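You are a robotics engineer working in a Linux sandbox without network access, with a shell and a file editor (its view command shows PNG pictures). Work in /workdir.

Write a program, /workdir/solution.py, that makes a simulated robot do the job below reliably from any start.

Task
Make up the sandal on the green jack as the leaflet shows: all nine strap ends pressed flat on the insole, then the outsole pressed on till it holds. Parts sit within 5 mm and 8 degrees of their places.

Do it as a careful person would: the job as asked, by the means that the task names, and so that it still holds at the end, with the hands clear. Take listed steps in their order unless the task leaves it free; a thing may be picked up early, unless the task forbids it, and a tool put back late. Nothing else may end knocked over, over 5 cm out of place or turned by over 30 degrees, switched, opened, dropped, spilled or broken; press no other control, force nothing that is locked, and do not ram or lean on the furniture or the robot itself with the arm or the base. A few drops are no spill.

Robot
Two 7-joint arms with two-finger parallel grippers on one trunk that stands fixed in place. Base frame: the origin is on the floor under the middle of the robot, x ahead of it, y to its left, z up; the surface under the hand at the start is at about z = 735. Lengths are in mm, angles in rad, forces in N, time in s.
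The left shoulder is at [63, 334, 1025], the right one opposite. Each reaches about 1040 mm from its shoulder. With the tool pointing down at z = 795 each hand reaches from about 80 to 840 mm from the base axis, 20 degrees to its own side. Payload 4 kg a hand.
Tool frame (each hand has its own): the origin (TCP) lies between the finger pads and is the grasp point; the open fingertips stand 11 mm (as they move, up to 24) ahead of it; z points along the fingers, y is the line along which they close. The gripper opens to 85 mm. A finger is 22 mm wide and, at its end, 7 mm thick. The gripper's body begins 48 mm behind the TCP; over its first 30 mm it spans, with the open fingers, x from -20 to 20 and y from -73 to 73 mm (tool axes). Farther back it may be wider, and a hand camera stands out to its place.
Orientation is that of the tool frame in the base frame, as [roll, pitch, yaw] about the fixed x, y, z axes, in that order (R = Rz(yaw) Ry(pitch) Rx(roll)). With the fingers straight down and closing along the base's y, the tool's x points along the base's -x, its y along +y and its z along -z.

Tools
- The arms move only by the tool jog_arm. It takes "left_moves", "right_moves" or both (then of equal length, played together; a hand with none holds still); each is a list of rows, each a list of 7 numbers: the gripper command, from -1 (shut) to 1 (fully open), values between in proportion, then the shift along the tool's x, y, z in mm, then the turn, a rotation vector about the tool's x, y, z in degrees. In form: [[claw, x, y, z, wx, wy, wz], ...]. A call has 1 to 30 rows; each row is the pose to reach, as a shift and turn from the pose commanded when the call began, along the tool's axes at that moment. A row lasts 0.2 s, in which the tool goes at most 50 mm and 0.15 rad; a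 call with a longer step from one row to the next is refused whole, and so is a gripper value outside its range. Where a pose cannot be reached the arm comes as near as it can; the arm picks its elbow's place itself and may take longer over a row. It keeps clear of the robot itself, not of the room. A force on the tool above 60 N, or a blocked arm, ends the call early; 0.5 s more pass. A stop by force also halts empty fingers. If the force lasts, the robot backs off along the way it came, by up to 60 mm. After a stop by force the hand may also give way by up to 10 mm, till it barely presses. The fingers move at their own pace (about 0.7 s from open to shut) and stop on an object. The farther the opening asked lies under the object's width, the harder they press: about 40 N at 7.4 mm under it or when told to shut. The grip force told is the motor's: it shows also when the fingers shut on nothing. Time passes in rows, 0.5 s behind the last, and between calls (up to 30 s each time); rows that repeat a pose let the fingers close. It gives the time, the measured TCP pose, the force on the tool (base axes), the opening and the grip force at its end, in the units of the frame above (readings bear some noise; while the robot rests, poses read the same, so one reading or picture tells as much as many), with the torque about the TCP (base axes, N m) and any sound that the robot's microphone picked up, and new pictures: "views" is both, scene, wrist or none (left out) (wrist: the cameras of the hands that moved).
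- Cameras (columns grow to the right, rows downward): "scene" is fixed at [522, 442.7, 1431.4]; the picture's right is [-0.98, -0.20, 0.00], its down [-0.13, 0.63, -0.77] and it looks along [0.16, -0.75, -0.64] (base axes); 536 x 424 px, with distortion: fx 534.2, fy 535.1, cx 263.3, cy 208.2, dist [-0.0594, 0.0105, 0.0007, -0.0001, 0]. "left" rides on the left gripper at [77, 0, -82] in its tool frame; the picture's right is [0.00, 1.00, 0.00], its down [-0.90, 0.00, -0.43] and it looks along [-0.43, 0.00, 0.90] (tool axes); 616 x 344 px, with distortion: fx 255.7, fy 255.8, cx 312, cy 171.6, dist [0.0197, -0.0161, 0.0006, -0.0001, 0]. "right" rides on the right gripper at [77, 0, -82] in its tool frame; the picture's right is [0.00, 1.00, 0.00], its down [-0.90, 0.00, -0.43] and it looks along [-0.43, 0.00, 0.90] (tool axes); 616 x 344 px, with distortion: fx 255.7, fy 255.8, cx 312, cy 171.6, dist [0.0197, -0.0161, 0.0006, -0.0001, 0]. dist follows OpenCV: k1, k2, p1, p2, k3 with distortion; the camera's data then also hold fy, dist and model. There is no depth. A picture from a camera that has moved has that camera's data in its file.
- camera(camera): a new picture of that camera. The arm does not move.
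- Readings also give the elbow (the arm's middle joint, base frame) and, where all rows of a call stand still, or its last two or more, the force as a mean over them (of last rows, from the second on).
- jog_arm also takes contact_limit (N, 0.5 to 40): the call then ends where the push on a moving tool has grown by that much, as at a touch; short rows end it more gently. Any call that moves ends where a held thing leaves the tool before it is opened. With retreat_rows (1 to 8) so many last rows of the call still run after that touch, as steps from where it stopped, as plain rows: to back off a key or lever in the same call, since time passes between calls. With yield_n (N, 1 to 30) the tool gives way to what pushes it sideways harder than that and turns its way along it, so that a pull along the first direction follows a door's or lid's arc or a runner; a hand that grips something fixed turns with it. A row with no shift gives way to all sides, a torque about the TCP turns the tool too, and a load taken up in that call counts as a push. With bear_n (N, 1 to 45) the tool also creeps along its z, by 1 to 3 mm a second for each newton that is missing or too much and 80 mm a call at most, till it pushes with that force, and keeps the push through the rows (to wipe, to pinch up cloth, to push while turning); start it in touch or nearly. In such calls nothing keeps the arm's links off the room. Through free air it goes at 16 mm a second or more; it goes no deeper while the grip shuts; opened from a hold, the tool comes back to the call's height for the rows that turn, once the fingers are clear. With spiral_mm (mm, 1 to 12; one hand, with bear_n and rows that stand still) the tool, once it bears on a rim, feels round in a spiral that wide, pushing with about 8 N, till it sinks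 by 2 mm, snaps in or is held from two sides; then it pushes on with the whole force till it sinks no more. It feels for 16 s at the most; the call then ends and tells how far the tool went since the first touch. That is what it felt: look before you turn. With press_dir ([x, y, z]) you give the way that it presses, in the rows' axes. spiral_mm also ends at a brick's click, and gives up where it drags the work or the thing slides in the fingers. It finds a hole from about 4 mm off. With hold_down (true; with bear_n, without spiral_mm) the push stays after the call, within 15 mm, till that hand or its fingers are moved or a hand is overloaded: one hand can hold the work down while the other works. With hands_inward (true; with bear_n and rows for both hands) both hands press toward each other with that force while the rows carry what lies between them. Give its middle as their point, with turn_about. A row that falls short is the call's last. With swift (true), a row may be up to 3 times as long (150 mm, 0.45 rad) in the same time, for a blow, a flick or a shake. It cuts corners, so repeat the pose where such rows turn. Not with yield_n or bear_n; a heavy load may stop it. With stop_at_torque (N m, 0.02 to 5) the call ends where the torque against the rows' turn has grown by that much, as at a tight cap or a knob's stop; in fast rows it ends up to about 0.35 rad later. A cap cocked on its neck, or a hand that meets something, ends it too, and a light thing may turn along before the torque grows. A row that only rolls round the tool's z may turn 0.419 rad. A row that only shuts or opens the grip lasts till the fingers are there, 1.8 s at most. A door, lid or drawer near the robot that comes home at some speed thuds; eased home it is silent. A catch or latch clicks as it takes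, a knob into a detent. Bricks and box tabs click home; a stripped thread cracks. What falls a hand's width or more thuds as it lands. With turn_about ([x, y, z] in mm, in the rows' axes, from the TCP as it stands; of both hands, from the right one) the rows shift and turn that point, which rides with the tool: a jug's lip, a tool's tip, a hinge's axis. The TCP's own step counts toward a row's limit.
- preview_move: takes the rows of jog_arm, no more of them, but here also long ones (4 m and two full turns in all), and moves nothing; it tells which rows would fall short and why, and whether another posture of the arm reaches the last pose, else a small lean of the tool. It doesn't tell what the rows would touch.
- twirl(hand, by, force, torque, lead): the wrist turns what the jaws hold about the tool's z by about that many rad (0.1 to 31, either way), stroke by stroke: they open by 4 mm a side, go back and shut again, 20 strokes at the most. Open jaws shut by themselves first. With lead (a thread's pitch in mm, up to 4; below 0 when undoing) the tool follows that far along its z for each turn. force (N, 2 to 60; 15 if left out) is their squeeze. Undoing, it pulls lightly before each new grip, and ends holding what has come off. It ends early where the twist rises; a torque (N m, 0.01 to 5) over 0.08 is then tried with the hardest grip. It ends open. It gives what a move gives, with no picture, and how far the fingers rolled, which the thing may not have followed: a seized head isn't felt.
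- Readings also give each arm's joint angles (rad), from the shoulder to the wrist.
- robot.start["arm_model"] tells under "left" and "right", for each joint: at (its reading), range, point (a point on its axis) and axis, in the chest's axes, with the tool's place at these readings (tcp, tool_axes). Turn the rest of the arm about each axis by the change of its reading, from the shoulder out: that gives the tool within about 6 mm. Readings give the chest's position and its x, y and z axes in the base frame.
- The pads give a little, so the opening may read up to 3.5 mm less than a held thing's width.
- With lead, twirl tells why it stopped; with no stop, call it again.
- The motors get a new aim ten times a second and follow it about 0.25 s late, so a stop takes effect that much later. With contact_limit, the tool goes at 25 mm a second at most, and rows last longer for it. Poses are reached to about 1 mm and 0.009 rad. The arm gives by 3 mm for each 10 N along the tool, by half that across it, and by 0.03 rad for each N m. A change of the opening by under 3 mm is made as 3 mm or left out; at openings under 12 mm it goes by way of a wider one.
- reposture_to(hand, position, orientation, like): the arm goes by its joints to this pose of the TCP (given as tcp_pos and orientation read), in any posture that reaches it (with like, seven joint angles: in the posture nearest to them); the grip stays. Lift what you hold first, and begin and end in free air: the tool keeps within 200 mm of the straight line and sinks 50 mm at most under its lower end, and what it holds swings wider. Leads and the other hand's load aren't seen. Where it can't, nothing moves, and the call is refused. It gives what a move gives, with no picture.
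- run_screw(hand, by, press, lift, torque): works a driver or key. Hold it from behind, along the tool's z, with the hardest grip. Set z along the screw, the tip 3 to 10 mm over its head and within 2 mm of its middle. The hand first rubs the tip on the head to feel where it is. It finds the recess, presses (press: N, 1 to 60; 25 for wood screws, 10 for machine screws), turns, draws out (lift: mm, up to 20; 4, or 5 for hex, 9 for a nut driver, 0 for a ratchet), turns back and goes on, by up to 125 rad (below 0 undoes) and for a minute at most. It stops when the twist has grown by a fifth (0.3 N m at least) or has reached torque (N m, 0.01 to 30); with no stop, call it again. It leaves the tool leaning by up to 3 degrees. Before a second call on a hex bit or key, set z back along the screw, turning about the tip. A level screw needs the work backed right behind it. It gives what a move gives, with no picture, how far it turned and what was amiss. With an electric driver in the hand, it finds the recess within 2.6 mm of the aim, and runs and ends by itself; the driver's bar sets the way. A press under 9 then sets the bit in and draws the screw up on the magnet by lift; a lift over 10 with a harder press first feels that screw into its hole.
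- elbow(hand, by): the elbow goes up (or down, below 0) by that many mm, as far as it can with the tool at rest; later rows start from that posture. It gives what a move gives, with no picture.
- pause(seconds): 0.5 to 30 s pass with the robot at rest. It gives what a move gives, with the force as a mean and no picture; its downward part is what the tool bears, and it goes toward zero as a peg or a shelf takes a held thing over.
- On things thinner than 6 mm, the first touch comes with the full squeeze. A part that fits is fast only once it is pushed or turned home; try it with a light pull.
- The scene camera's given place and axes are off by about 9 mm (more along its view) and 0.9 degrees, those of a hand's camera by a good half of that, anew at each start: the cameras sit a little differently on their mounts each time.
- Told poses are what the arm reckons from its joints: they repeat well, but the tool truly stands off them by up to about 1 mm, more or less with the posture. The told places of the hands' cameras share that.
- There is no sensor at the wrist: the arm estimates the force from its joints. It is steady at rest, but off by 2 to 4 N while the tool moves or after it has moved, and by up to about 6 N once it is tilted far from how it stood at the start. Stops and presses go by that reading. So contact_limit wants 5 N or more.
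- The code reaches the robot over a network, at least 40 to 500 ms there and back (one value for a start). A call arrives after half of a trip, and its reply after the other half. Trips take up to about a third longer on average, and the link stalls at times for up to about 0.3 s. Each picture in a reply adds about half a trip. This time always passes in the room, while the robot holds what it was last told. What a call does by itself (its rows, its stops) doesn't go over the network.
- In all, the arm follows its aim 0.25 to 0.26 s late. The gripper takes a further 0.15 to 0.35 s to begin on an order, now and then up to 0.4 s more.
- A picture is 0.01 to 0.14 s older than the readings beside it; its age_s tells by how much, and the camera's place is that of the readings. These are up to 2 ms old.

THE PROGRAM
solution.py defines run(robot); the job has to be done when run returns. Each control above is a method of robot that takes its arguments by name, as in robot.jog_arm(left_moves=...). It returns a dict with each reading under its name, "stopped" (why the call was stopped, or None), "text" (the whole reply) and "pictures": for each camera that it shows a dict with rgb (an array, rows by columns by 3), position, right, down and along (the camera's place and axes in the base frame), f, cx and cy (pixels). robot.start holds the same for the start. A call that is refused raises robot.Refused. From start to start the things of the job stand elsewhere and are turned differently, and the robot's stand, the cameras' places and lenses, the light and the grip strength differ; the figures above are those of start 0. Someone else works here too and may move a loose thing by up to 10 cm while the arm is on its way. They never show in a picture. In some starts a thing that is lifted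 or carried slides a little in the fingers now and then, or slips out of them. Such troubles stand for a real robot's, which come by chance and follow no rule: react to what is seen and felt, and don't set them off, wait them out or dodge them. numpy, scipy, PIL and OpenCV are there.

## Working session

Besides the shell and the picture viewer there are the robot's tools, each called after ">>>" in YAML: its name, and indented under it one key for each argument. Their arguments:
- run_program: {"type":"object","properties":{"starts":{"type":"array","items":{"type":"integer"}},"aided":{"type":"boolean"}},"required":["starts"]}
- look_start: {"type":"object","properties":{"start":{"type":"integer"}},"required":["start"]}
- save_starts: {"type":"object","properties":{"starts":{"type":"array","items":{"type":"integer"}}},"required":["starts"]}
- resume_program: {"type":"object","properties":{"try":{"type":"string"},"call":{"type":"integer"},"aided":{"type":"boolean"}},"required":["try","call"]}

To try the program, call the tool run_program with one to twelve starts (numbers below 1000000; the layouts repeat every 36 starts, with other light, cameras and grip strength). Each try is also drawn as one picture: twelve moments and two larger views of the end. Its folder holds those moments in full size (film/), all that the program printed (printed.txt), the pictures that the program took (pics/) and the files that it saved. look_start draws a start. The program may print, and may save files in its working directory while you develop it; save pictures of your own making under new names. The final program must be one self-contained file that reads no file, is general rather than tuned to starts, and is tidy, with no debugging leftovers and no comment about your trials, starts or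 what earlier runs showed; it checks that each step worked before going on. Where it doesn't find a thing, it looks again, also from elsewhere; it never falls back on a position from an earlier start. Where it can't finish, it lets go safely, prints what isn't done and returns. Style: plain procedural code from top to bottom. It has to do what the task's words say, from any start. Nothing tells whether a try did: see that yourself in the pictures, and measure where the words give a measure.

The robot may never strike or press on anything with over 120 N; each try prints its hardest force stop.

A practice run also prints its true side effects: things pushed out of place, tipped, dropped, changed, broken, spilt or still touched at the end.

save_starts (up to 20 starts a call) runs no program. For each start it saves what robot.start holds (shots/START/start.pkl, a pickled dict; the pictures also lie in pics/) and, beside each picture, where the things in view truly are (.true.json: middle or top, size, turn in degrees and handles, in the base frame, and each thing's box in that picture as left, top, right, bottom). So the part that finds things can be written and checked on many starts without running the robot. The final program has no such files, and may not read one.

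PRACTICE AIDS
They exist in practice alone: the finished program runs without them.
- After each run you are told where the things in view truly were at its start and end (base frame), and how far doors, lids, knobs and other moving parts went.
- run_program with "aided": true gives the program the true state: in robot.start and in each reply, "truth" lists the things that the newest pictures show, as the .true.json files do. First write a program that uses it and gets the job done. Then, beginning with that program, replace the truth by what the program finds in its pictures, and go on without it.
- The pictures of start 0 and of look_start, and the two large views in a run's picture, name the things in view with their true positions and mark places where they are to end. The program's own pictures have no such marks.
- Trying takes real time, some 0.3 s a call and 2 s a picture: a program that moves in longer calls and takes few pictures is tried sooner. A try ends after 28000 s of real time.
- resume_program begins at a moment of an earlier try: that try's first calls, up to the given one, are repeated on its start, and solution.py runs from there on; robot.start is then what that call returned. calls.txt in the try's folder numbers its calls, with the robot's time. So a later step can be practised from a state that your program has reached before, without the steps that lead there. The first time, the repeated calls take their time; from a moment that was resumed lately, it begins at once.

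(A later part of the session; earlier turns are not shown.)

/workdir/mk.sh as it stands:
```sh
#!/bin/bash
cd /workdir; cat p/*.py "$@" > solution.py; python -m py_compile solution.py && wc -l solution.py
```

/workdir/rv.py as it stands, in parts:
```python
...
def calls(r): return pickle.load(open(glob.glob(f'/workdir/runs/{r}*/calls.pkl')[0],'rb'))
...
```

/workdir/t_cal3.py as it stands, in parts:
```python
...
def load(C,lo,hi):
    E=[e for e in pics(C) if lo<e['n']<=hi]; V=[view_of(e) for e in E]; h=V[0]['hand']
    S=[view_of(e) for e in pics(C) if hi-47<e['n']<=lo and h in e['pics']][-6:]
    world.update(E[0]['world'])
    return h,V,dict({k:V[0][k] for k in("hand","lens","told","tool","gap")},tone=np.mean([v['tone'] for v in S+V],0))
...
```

View /workdir/sheet_5043.png

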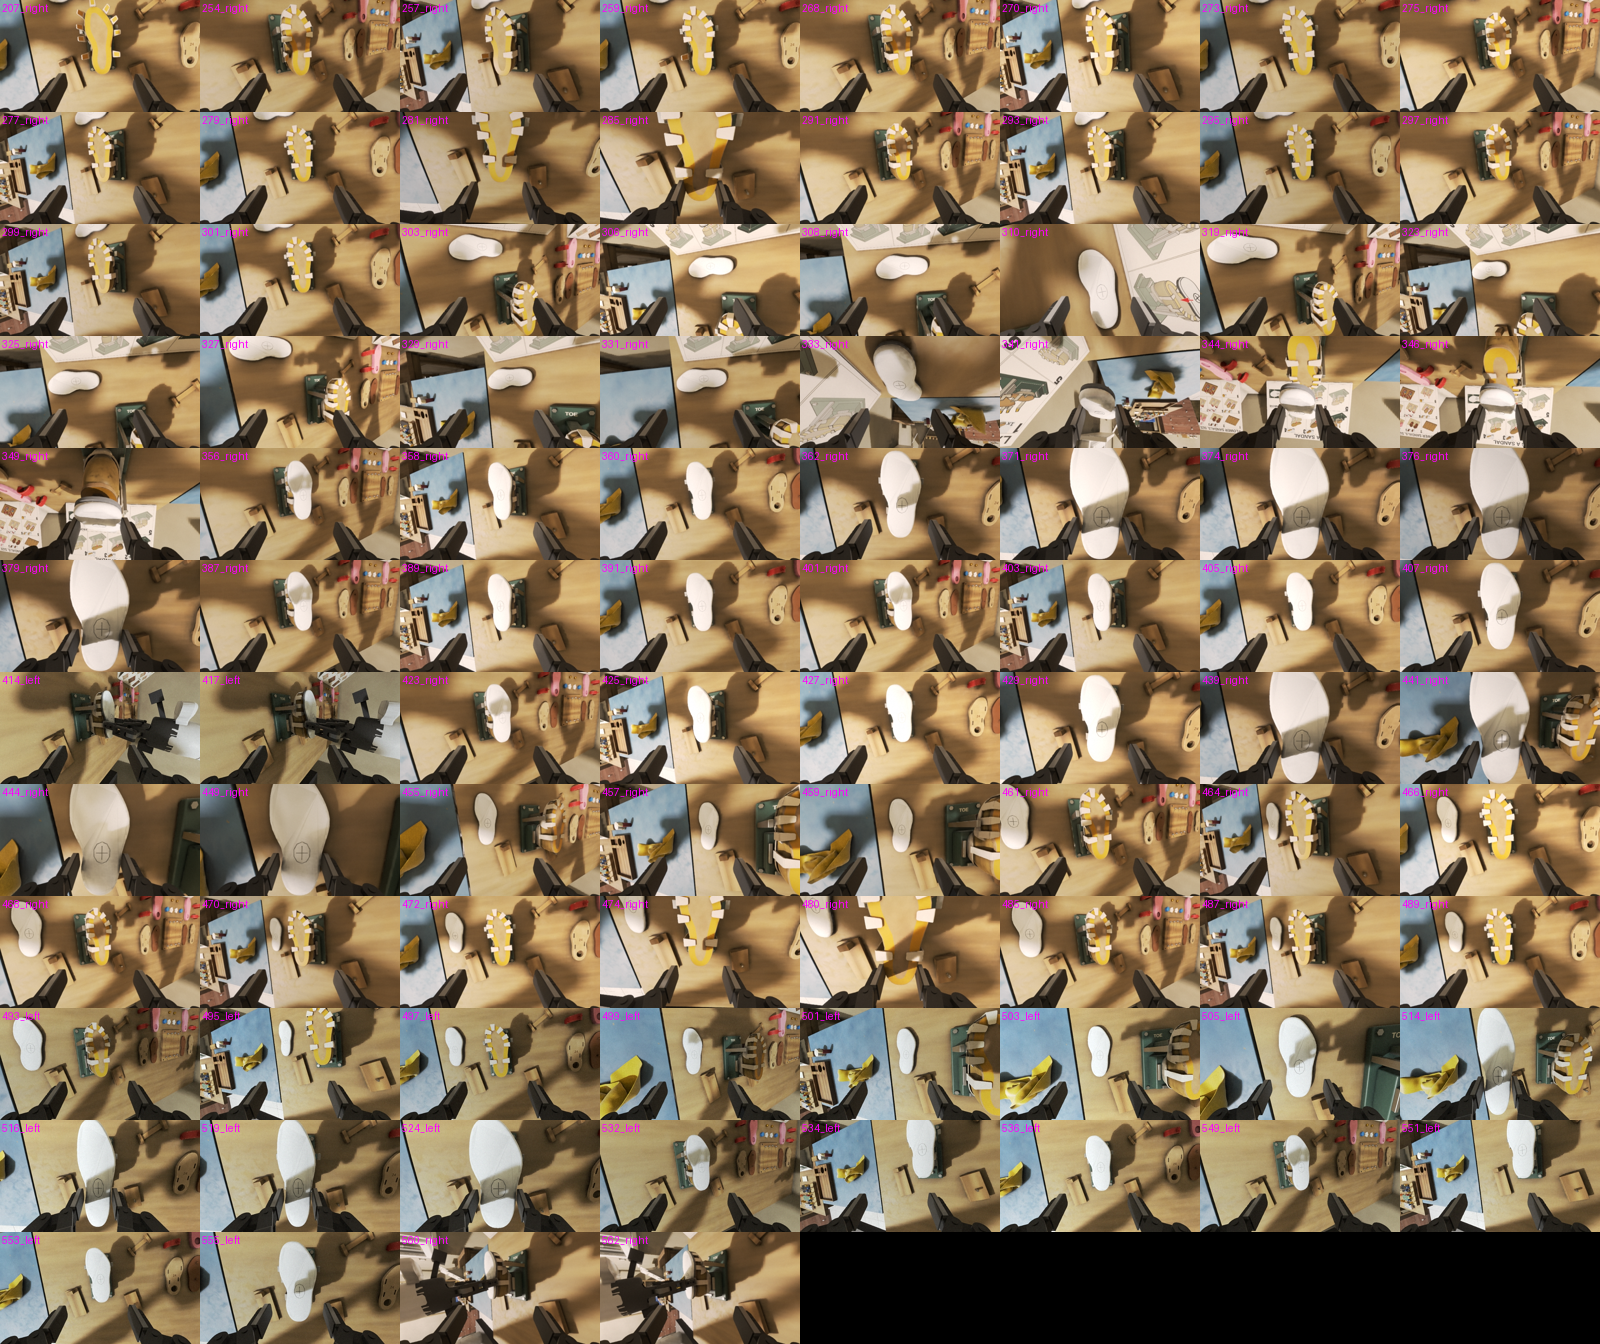

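View /workdir/sheet_5040.png

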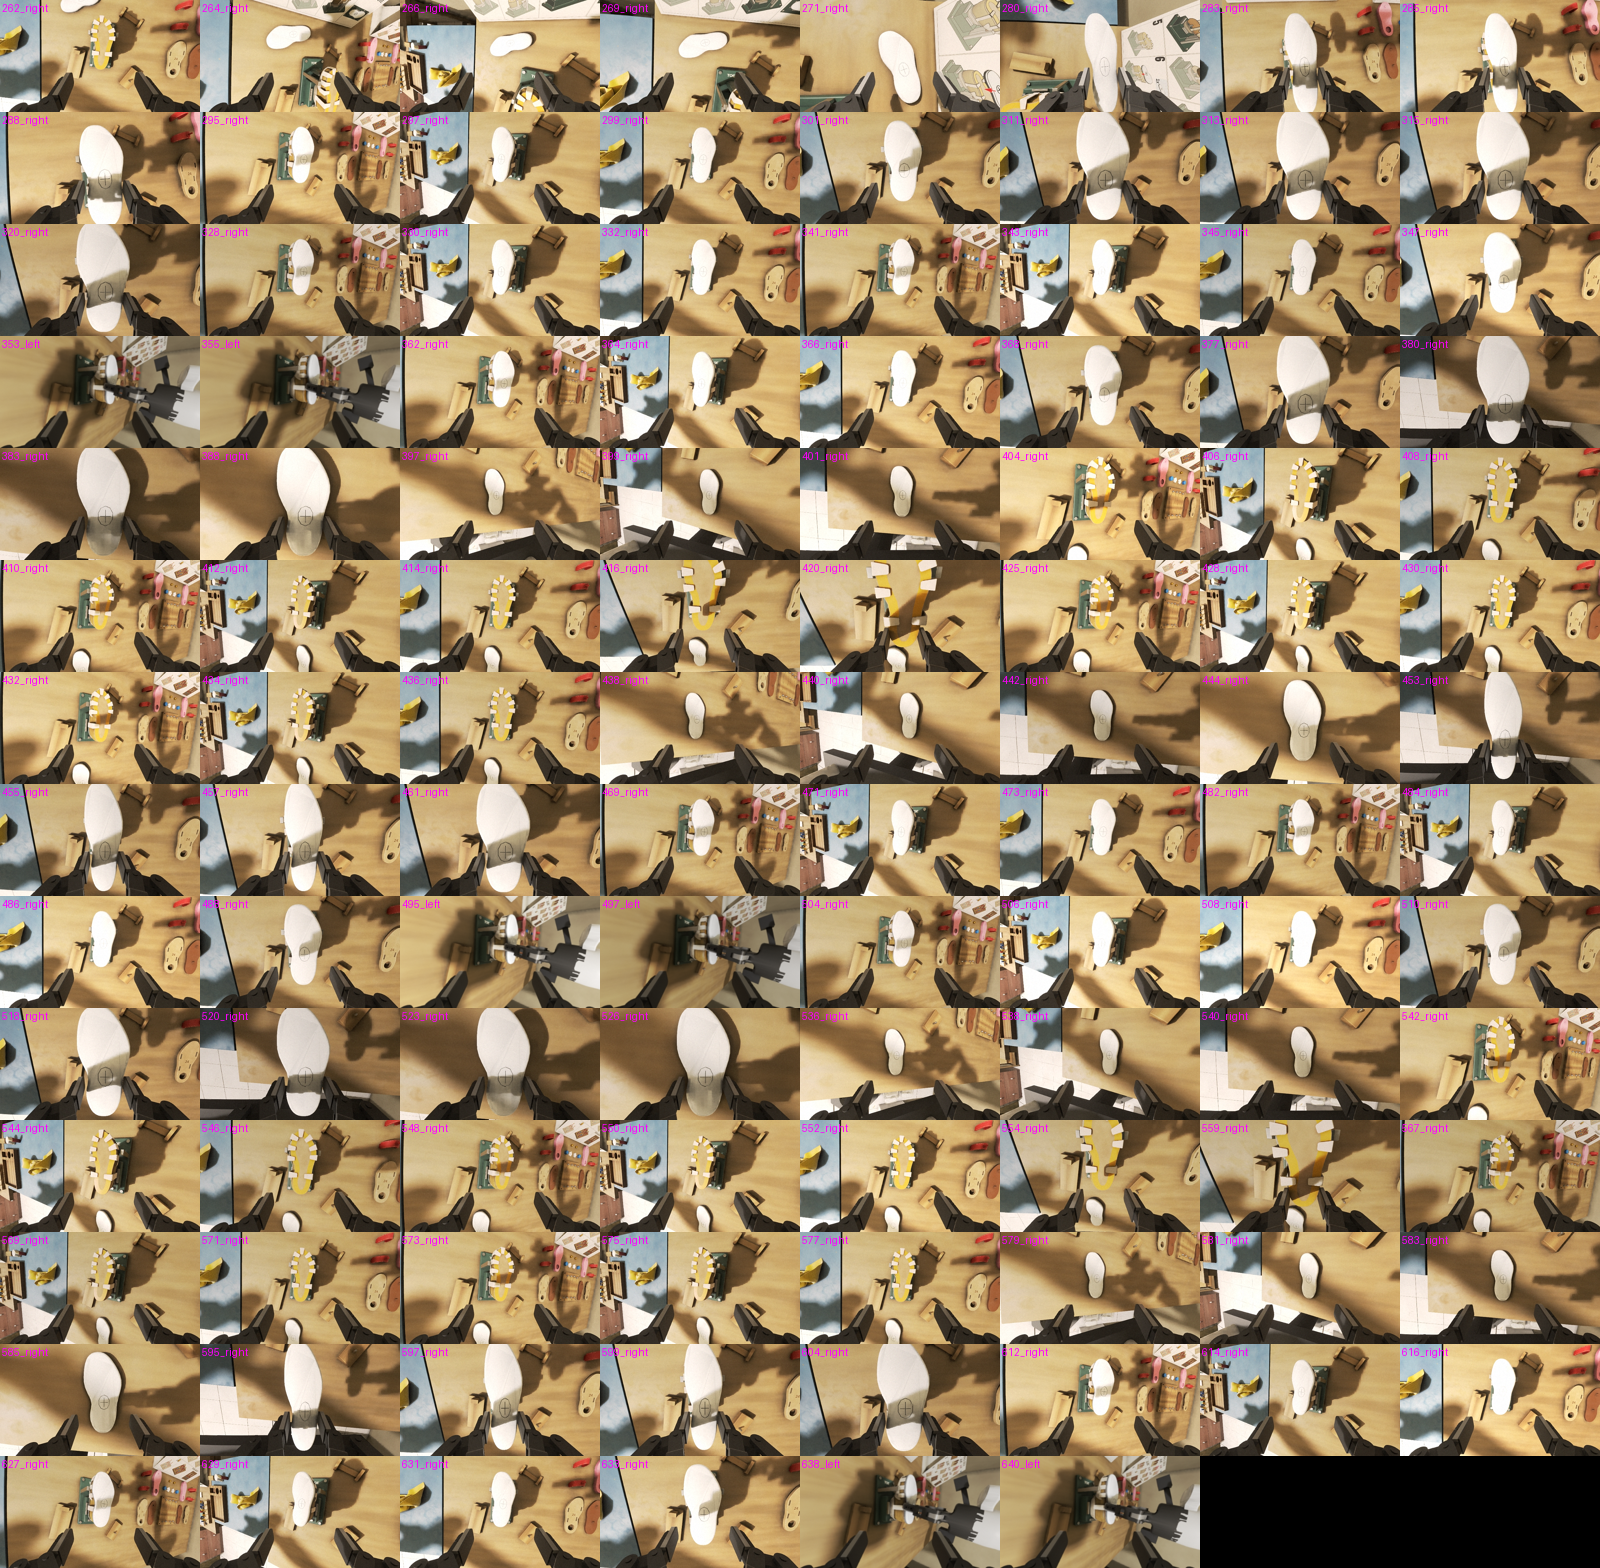

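View /workdir/sheet_5050.png

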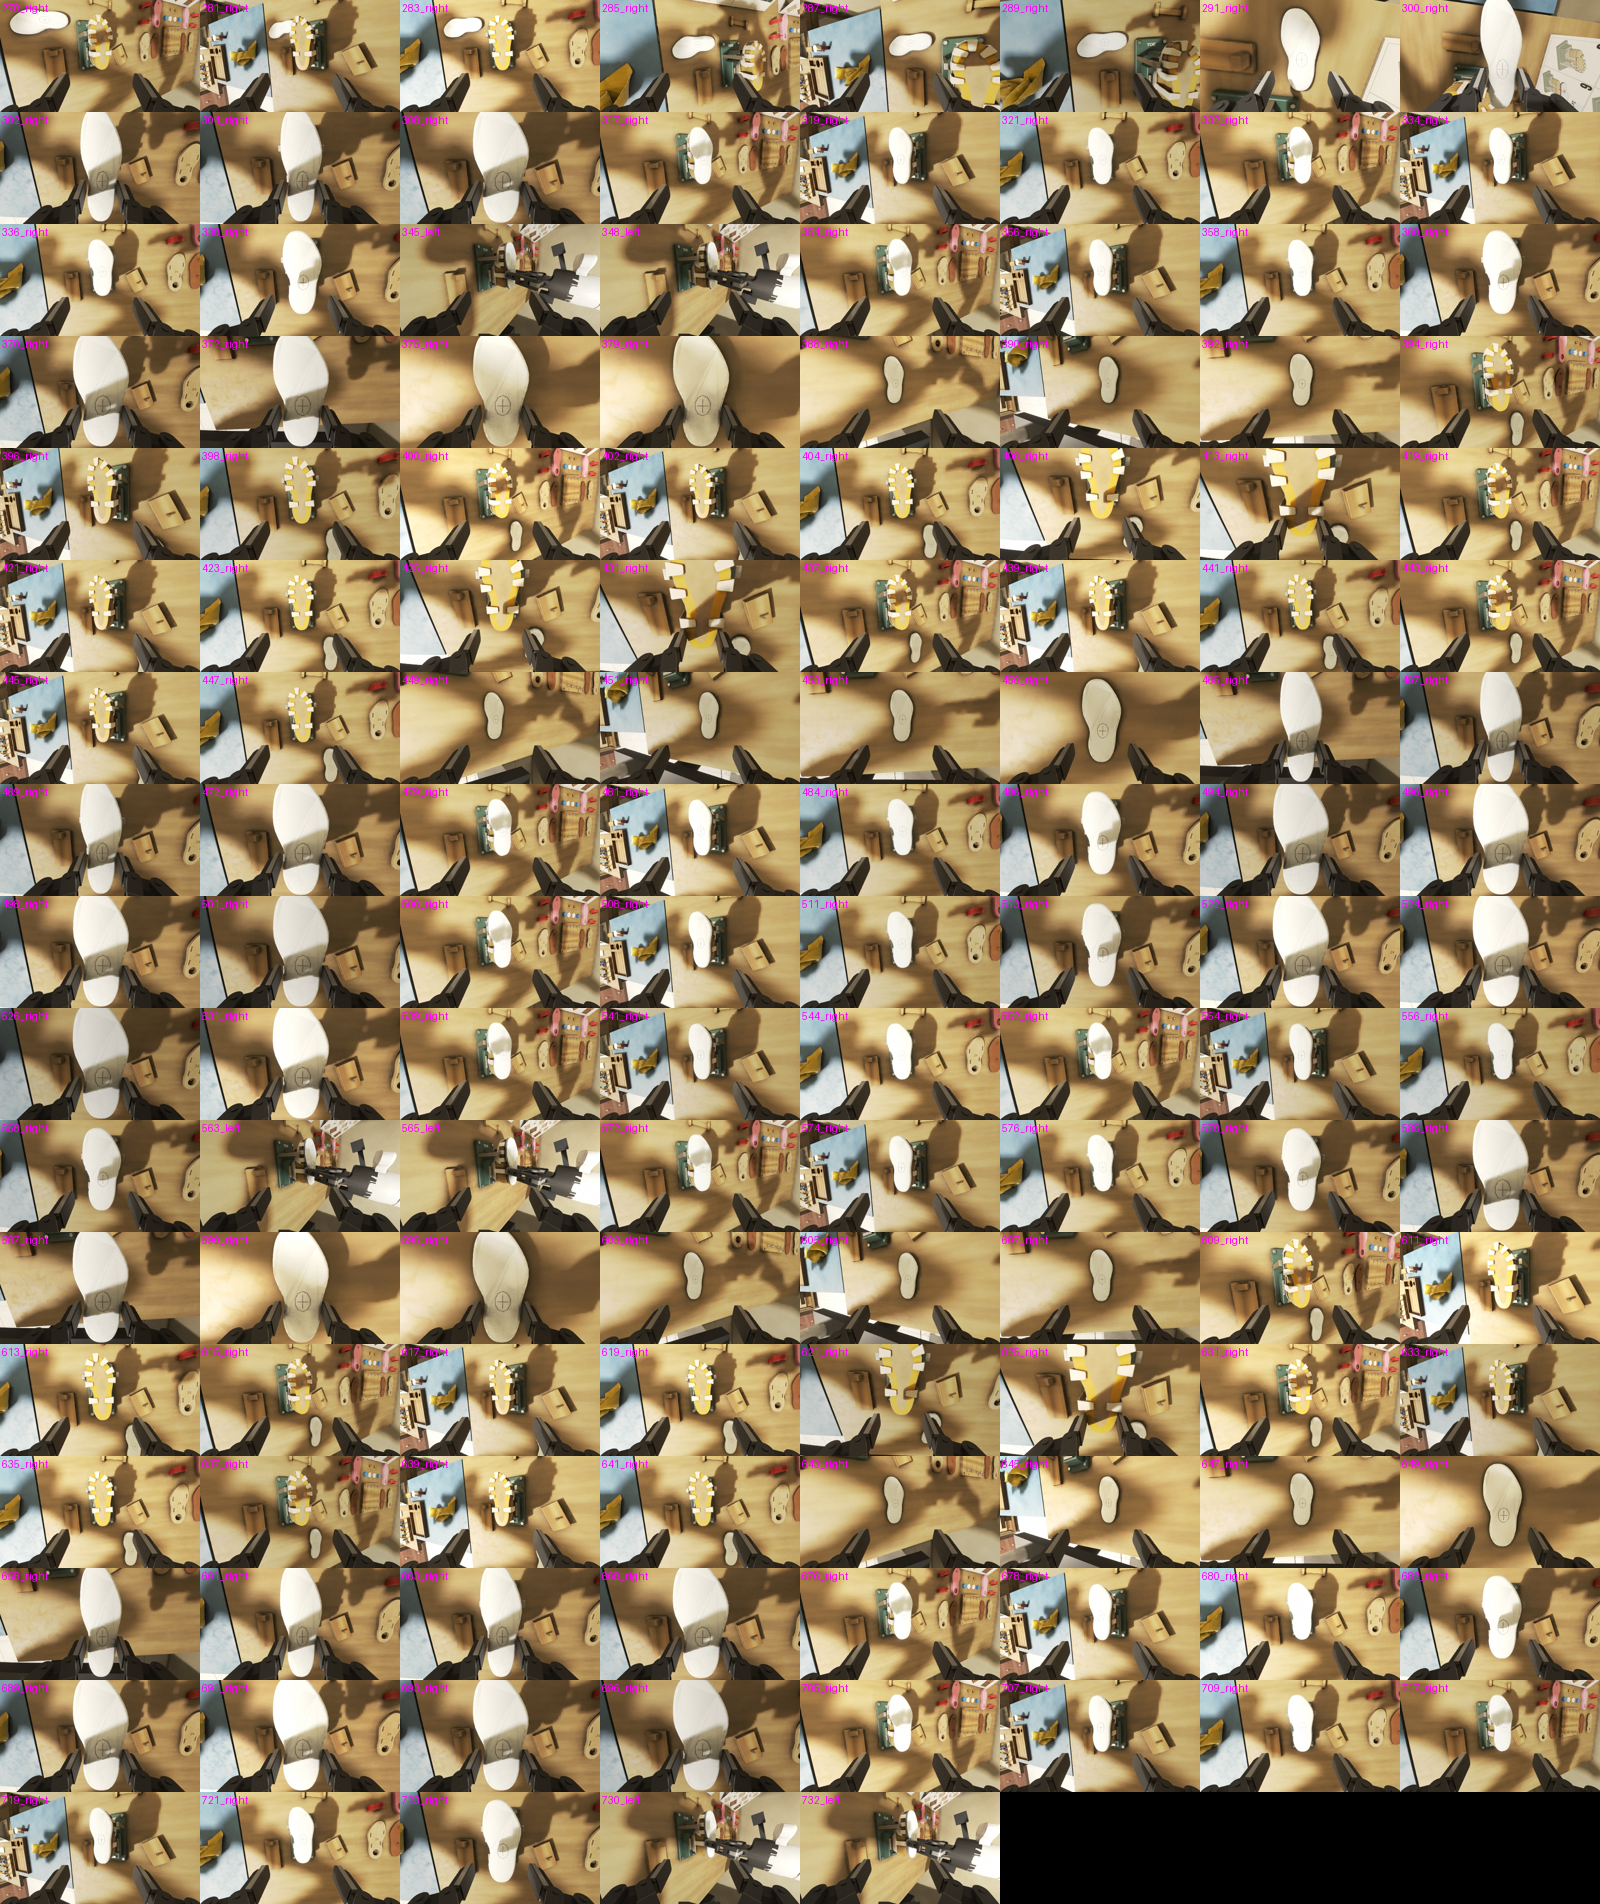

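```bash
cd /workdir && sed -n "84,124p" runs/057_start5016/calls.txt | awk '{printf "%s:%s(%.1f) ", $1, substr($4,1,3), $2-p; p=$2}'; echo; sed -n "174,192p" runs/057_start5016/calls.txt | awk '{printf "%s:%s(%.1f) ", $1, substr($4,1,3), $2-p; p=$2}'; cat > solution.py <<'E'
from PIL import Image
def run(robot):
    Image.fromarray(robot.camera(camera="right")["pictures"]["right"]["rgb"]).save("replayed.png")
E
```

```text
84:jog(217.0) 85:cam(0.3) 86:jog(2.8) 87:cam(0.2) 88:jog(2.9) 89:cam(0.3) 90:jog(1.5) 91:jog(1.2) 92:jog(2.4) 93:jog(2.6) 94:jog(1.6) 95:jog(1.8) 96:jog(2.6) 97:jog(1.5) 98:jog(1.1) 99:jog(2.7) 100:cam(0.3) 101:jog(3.6) 102:cam(0.3) 103:jog(2.7) 104:cam(0.3) 105:jog(2.9) 106:cam(0.3) 107:jog(3.6) 108:cam(0.3) 109:jog(2.7) 110:cam(0.3) 111:jog(3.0) 112:cam(0.3) 113:jog(1.5) 114:jog(1.2) 115:jog(1.2) 116:jog(2.2) 117:jog(2.4) 118:jog(1.5) 119:jog(1.4) 120:jog(1.7) 121:jog(2.6) 122:jog(1.6) 123:jog(2.8) 124:cam(0.3) 
174:cam(378.9) 175:jog(2.8) 176:cam(0.3) 177:jog(4.1) 178:cam(0.3) 179:jog(1.5) 180:jog(2.4) 181:jog(2.6) 182:jog(1.5) 183:jog(1.8) 184:jog(1.7) 185:jog(2.6) 186:jog(1.6) 187:jog(3.0) 188:cam(0.3) 189:jog(5.2) 190:cam(0.2) 191:jog(3.1) 192:cam(0.3) 
```

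>>> resume_program:
  try: "057_start5016"
  call: 123

```text
start 5016: the program ran to its end; ended at 284 s after 1 calls; force stops 0; side effects: pair footbed left tipped; pair rest left was pushed out of place; pair footbed left was pushed out of place; picture: runs/065_start5016/film.png
truly, at the start (base frame, mm): moulded upper middle [460.0, 81.0, 770.0], turned 75.0 degrees; drilled last middle [598.0, -244.0, 786.0], turned -15.0 degrees; cemented insole middle [768.0, -270.0, 749.0], turned -64.0 degrees; filled outsole middle [742.0, -22.0, 742.0], turned -68.0 degrees; ninth strap end middle [434.0, 95.0, 822.0], turned to 125.0 degrees (shut 0.0, open 125.0); eighth strap end middle [495.0, 74.0, 816.0], turned to 125.0 degrees (shut 0.0, open 125.0); first strap end middle [436.0, 124.0, 799.0], turned to 125.0 degrees (shut 0.0, open 125.0); second strap end middle [441.0, 141.0, 785.0], turned to 125.0 degrees (shut 0.0, open 125.0); seventh strap end middle [507.0, 106.0, 788.0], turned to 125.0 degrees (shut 0.0, open 125.0); third strap end middle [450.0, 159.0, 770.0], turned to 125.0 degrees (shut 0.0, open 125.0); sixth strap end middle [508.0, 126.0, 774.0], turned to 125.0 degrees (shut 0.0, open 125.0); peg block middle [576.0, -239.0, 753.0], turned -15.0 degrees; fifth strap end middle [499.0, 147.0, 762.0], turned to 125.0 degrees (shut 0.0, open 125.0); fourth strap end middle [477.0, 166.0, 756.0], turned to 125.0 degrees (shut 0.0, open 125.0); left footbed middle [603.0, -418.0, 750.0], turned 3.0 degrees; rib rest middle [602.0, -418.0, 741.0], turned 3.0 degrees
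truly, at the end (base frame, mm): moulded upper middle [624.0, -118.0, 819.0], turned 3.0 degrees; drilled last middle [665.0, -372.0, 758.0], turned -7.0 degrees; cemented insole middle [768.0, -270.0, 749.0], turned -64.0 degrees; filled outsole middle [742.0, -22.0, 742.0], turned -68.0 degrees; eighth strap end middle [600.0, -150.0, 861.0], turned to 125.0 degrees (shut 0.0, open 125.0); seventh strap end middle [643.0, -152.0, 860.0], turned to 125.0 degrees (shut 0.0, open 125.0); ninth strap end middle [596.0, -86.0, 861.0], turned to 125.0 degrees (shut 0.0, open 125.0); sixth strap end middle [668.0, -146.0, 860.0], turned to 125.0 degrees (shut 0.0, open 125.0); first strap end middle [632.0, -79.0, 860.0], turned to 125.0 degrees (shut 0.0, open 125.0); fifth strap end middle [688.0, -131.0, 860.0], turned to 125.0 degrees (shut 0.0, open 125.0); second strap end middle [655.0, -78.0, 860.0], turned to 125.0 degrees (shut 0.0, open 125.0); fourth strap end middle [700.0, -104.0, 860.0], turned to 125.0 degrees (shut 0.0, open 125.0); peg block middle [566.0, -236.0, 753.0], turned -14.0 degrees; toe rest middle [466.0, 0.0, 753.0], turned -19.0 degrees; left footbed middle [598.0, -405.0, 755.0], turned -28.0 degrees; rib rest middle [590.0, -449.0, 741.0], turned -28.0 degrees
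truly, parts that move: ninth strap end turns from 0 (shut) to 125 (open) degrees: 125 at the start, 125 to 125 on the way, 125 at the end; eighth strap end turns from 0 (shut) to 125 (open) degrees: 125 at the start, 125 to 125 on the way, 125 at the end; first strap end turns from 0 (shut) to 125 (open) degrees: 125 at the start, 125 to 125 on the way, 125 at the end; second strap end turns from 0 (shut) to 125 (open) degrees: 125 at the start, 125 to 125 on the way, 125 at the end; seventh strap end turns from 0 (shut) to 125 (open) degrees: 125 at the start, 125 to 125 on the way, 125 at the end; third strap end turns from 0 (shut) to 125 (open) degrees: 125 at the start, 125 to 125 on the way, 125 at the end; sixth strap end turns from 0 (shut) to 125 (open) degrees: 125 at the start, 125 to 125 on the way, 125 at the end; fifth strap end turns from 0 (shut) to 125 (open) degrees: 125 at the start, 125 to 125 on the way, 125 at the end
```

```bash
cd /workdir && ./mk.sh && cmp solution.py final_057.py; python - <<'E'
from PIL import Image
import glob
a=Image.open('runs/057_start5016/pics/152_right.png').convert('RGB'); b=Image.open(glob.glob('runs/065_start5016/**/replayed.png',recursive=True)[0]).convert('RGB')
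s=Image.new('RGB',(a.width*2,a.height)); s.paste(a,(0,0)); s.paste(b,(a.width,0)); s.save('cmp_5016.png')
E
```

```text
1595 solution.py
```

View /workdir/cmp_5016.png

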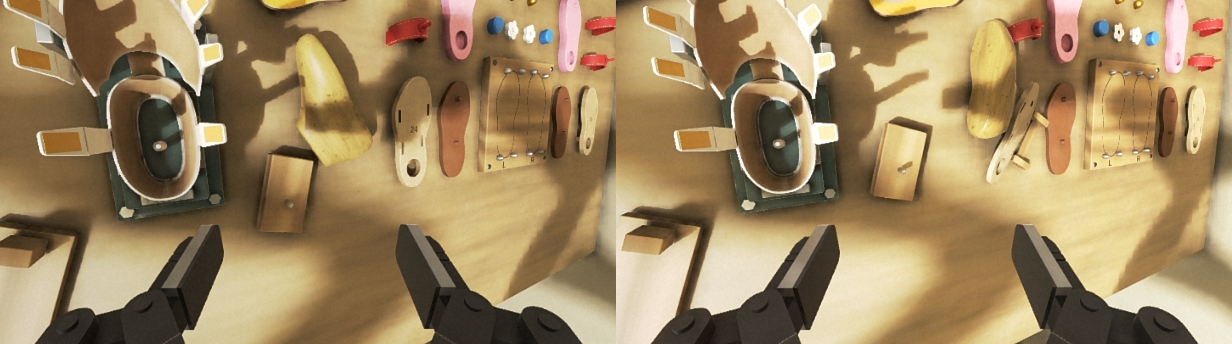

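```bash
cd /workdir && cat > audit.py <<'E'
import glob, json, os, numpy as np
for d in sorted(glob.glob('runs/057_*')+glob.glob('runs/059_*')+glob.glob('runs/060_*')):
    P=[]
    for f in sorted(glob.glob(d+'/pics/*.png')):
        b=os.path.basename(f)[:-4]
        if b.startswith('000'): continue
        j=f[:-4]+'.json'; cam=b.split('_')[1]
        if os.path.exists(j):
            c=json.load(open(j)); P.append((b,cam,np.array(c['position']),np.array([c['right'],c['down'],c['along']])))
        else:
            q=[p for p in P if p[1]==cam][-1]; P.append((b,*q[1:]))
    same=lambda a,b,t=4: a[1]==b[1] and np.degrees(np.linalg.norm(a[3]-b[3])/2**.5)<t
    tests=sum(same(a,b) and np.linalg.norm(a[2]-b[2])<1.5 and a[3][2,2]>-0.8 and not same(z,a) for z,a,b in zip(P,P[1:],P[2:]))
    lost=[]
    for i in range(1,len(P)-3):
        if P[i][2][2]<962 and not same(P[i-1],P[i]):
            if not same(P[i],P[i+1]): lost.append(P[i][0]+':nolift')
            elif np.linalg.norm(P[i][2]-P[i+1][2])>20 and not same(P[i+2],P[i+3],8): lost.append(P[i][0]+':carry?')
    if tests!=1 or lost: print(d[5:], 'lift tests',tests, lost)
E
python audit.py
```

```text
057_start5016 lift tests 2 ['113_right:nolift', '138_right:nolift', '211_right:nolift']
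057_start5020 lift tests 1 ['348_left:nolift']
057_start5024 lift tests 1 ['072_right:nolift', '197_right:nolift']
057_start5025 lift tests 1 ['153_right:nolift']
057_start5026 lift tests 4 []
057_start5027 lift tests 2 []
059_start5035 lift tests 1 ['111_right:nolift']
059_start5037 lift tests 2 []
060_start5040 lift tests 3 []
060_start5041 lift tests 2 []
060_start5043 lift tests 2 ['310_right:nolift', '344_right:carry?']
060_start5044 lift tests 1 ['088_left:carry?']
060_start5050 lift tests 3 []
```

```bash
cd /workdir && python - <<'E'
import glob, os
from PIL import Image, ImageDraw
cases=[('057_start5020','348_left'),('057_start5024','072_right'),('057_start5024','197_right'),('057_start5025','153_right'),('059_start5035','111_right'),('060_start5043','310_right'),('060_start5044','088_left')]
W,H=264,148
s=Image.new('RGB',(W*5,H*len(cases)))
for r,(d,n) in enumerate(cases):
    fs=[f for f in sorted(glob.glob(f'runs/{d}/pics/*.png')) if '/000_' not in f]; i=fs.index(f'runs/{d}/pics/{n}.png')
    L=[l.split() for l in open(f'runs/{d}/calls.txt')]; cams=[k for k,l in enumerate(L) if l[3]=='camera']
    print(d,n,'call',cams[i]+1,[round(float(L[k][1])-float(L[k-1][1]),1) for k in range(cams[i]+1,cams[i+1])])
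    for c,f in enumerate(fs[i-1:i+4]):
        im=Image.open(f).convert('RGB').resize((W,H)); ImageDraw.Draw(im).text((2,2),d[-4:]+' '+os.path.basename(f)[:-4],fill=(255,0,255)); s.paste(im,(W*c,H*r))
s.save('sheet_lost.png')
E
```

```text
057_start5020 348_left call 306 [1.7, 4.2]
057_start5024 072_right call 54 [1.5, 1.1, 2.1, 2.5, 1.5, 1.4, 1.7, 2.1, 1.5, 5.3]
057_start5024 197_right call 166 [1.4, 2.1, 2.5, 1.1, 1.7, 2.5, 1.5, 1.3, 2.7]
057_start5025 153_right call 125 [1.6, 1.2, 1.2, 2.2, 2.4, 1.6, 0.8, 1.8, 2.6, 1.6, 1.2, 4.9]
059_start5035 111_right call 88 [1.5, 2.2, 2.6, 1.5, 1.4, 1.8, 2.5, 1.5, 3.2]
060_start5043 310_right call 270 [1.6, 1.2, 2.3, 2.6, 2.4, 1.7, 1.5, 4.8]
060_start5044 088_left call 68 [2.2, 2.0]
```

View /workdir/sheet_lost.png

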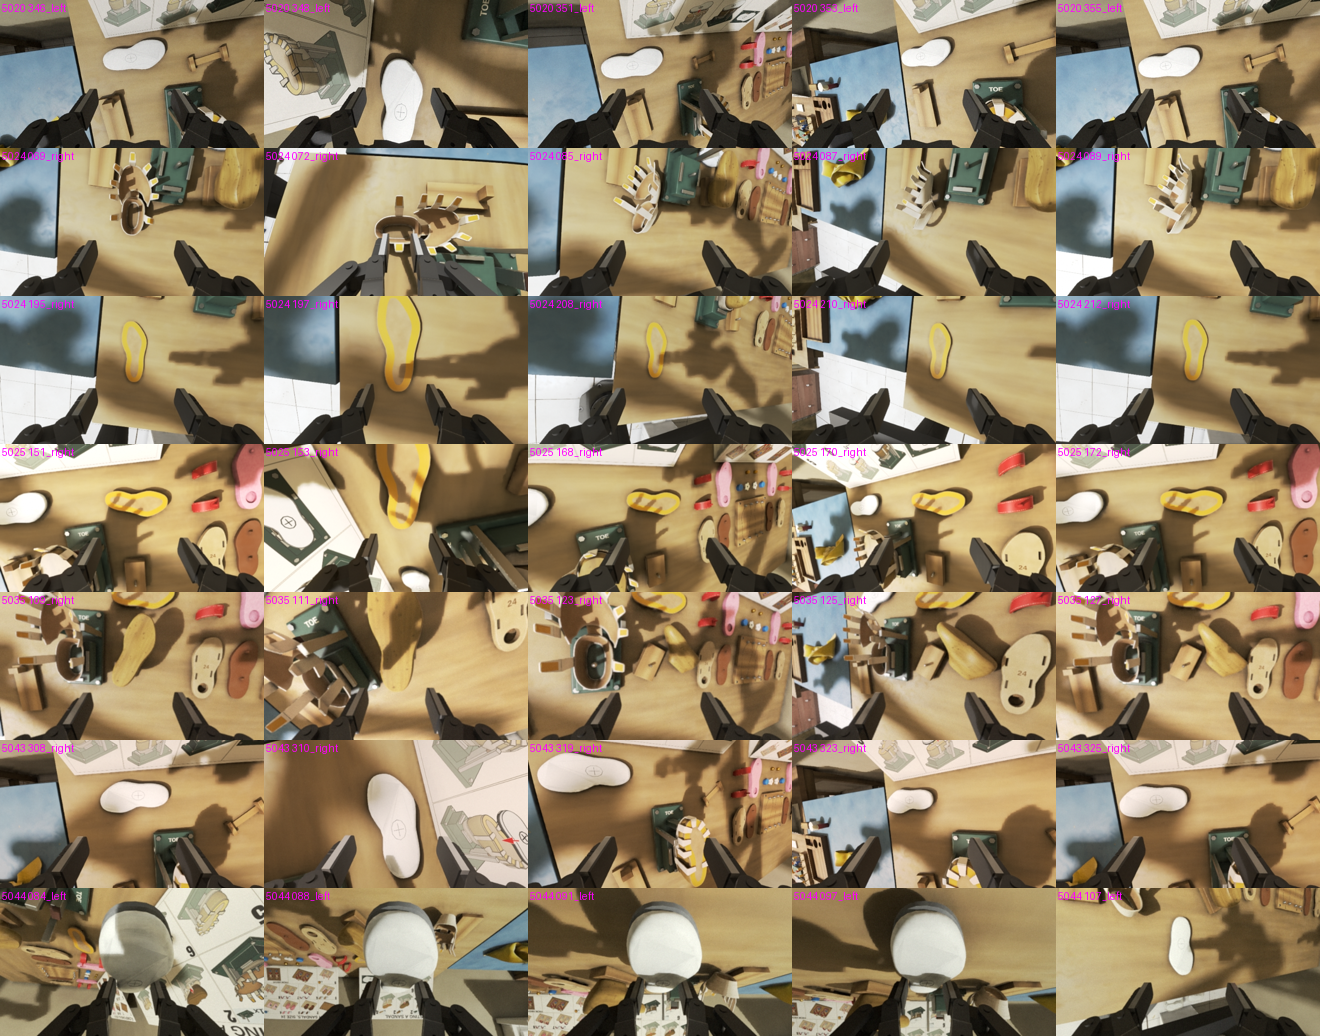

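```bash
cd /workdir && cmp solution.py runs/060_start5051/solution.py && cmp solution.py runs/057_start5016/solution.py && echo "identical to the tested file"; python -m py_compile solution.py && grep -nE "open\(|pickle|truth|imwrite|\.save\(|print\(|^import|^from" solution.py
```

```text
identical to the tested file
7:from itertools import product
9:import cv2
10:import numpy as np
11:from numpy.linalg import inv, norm
12:from scipy.interpolate import CubicSpline, PchipInterpolator
13:from scipy.ndimage import distance_transform_edt
14:from scipy.spatial.transform import Rotation
1586:                print("The sandal is made up.")
1591:        print(f"Stopped: {trouble}. Not done: {', '.join(to_do)}.")
1595:        print(f"The hands could not be taken away: {trouble}.")
```

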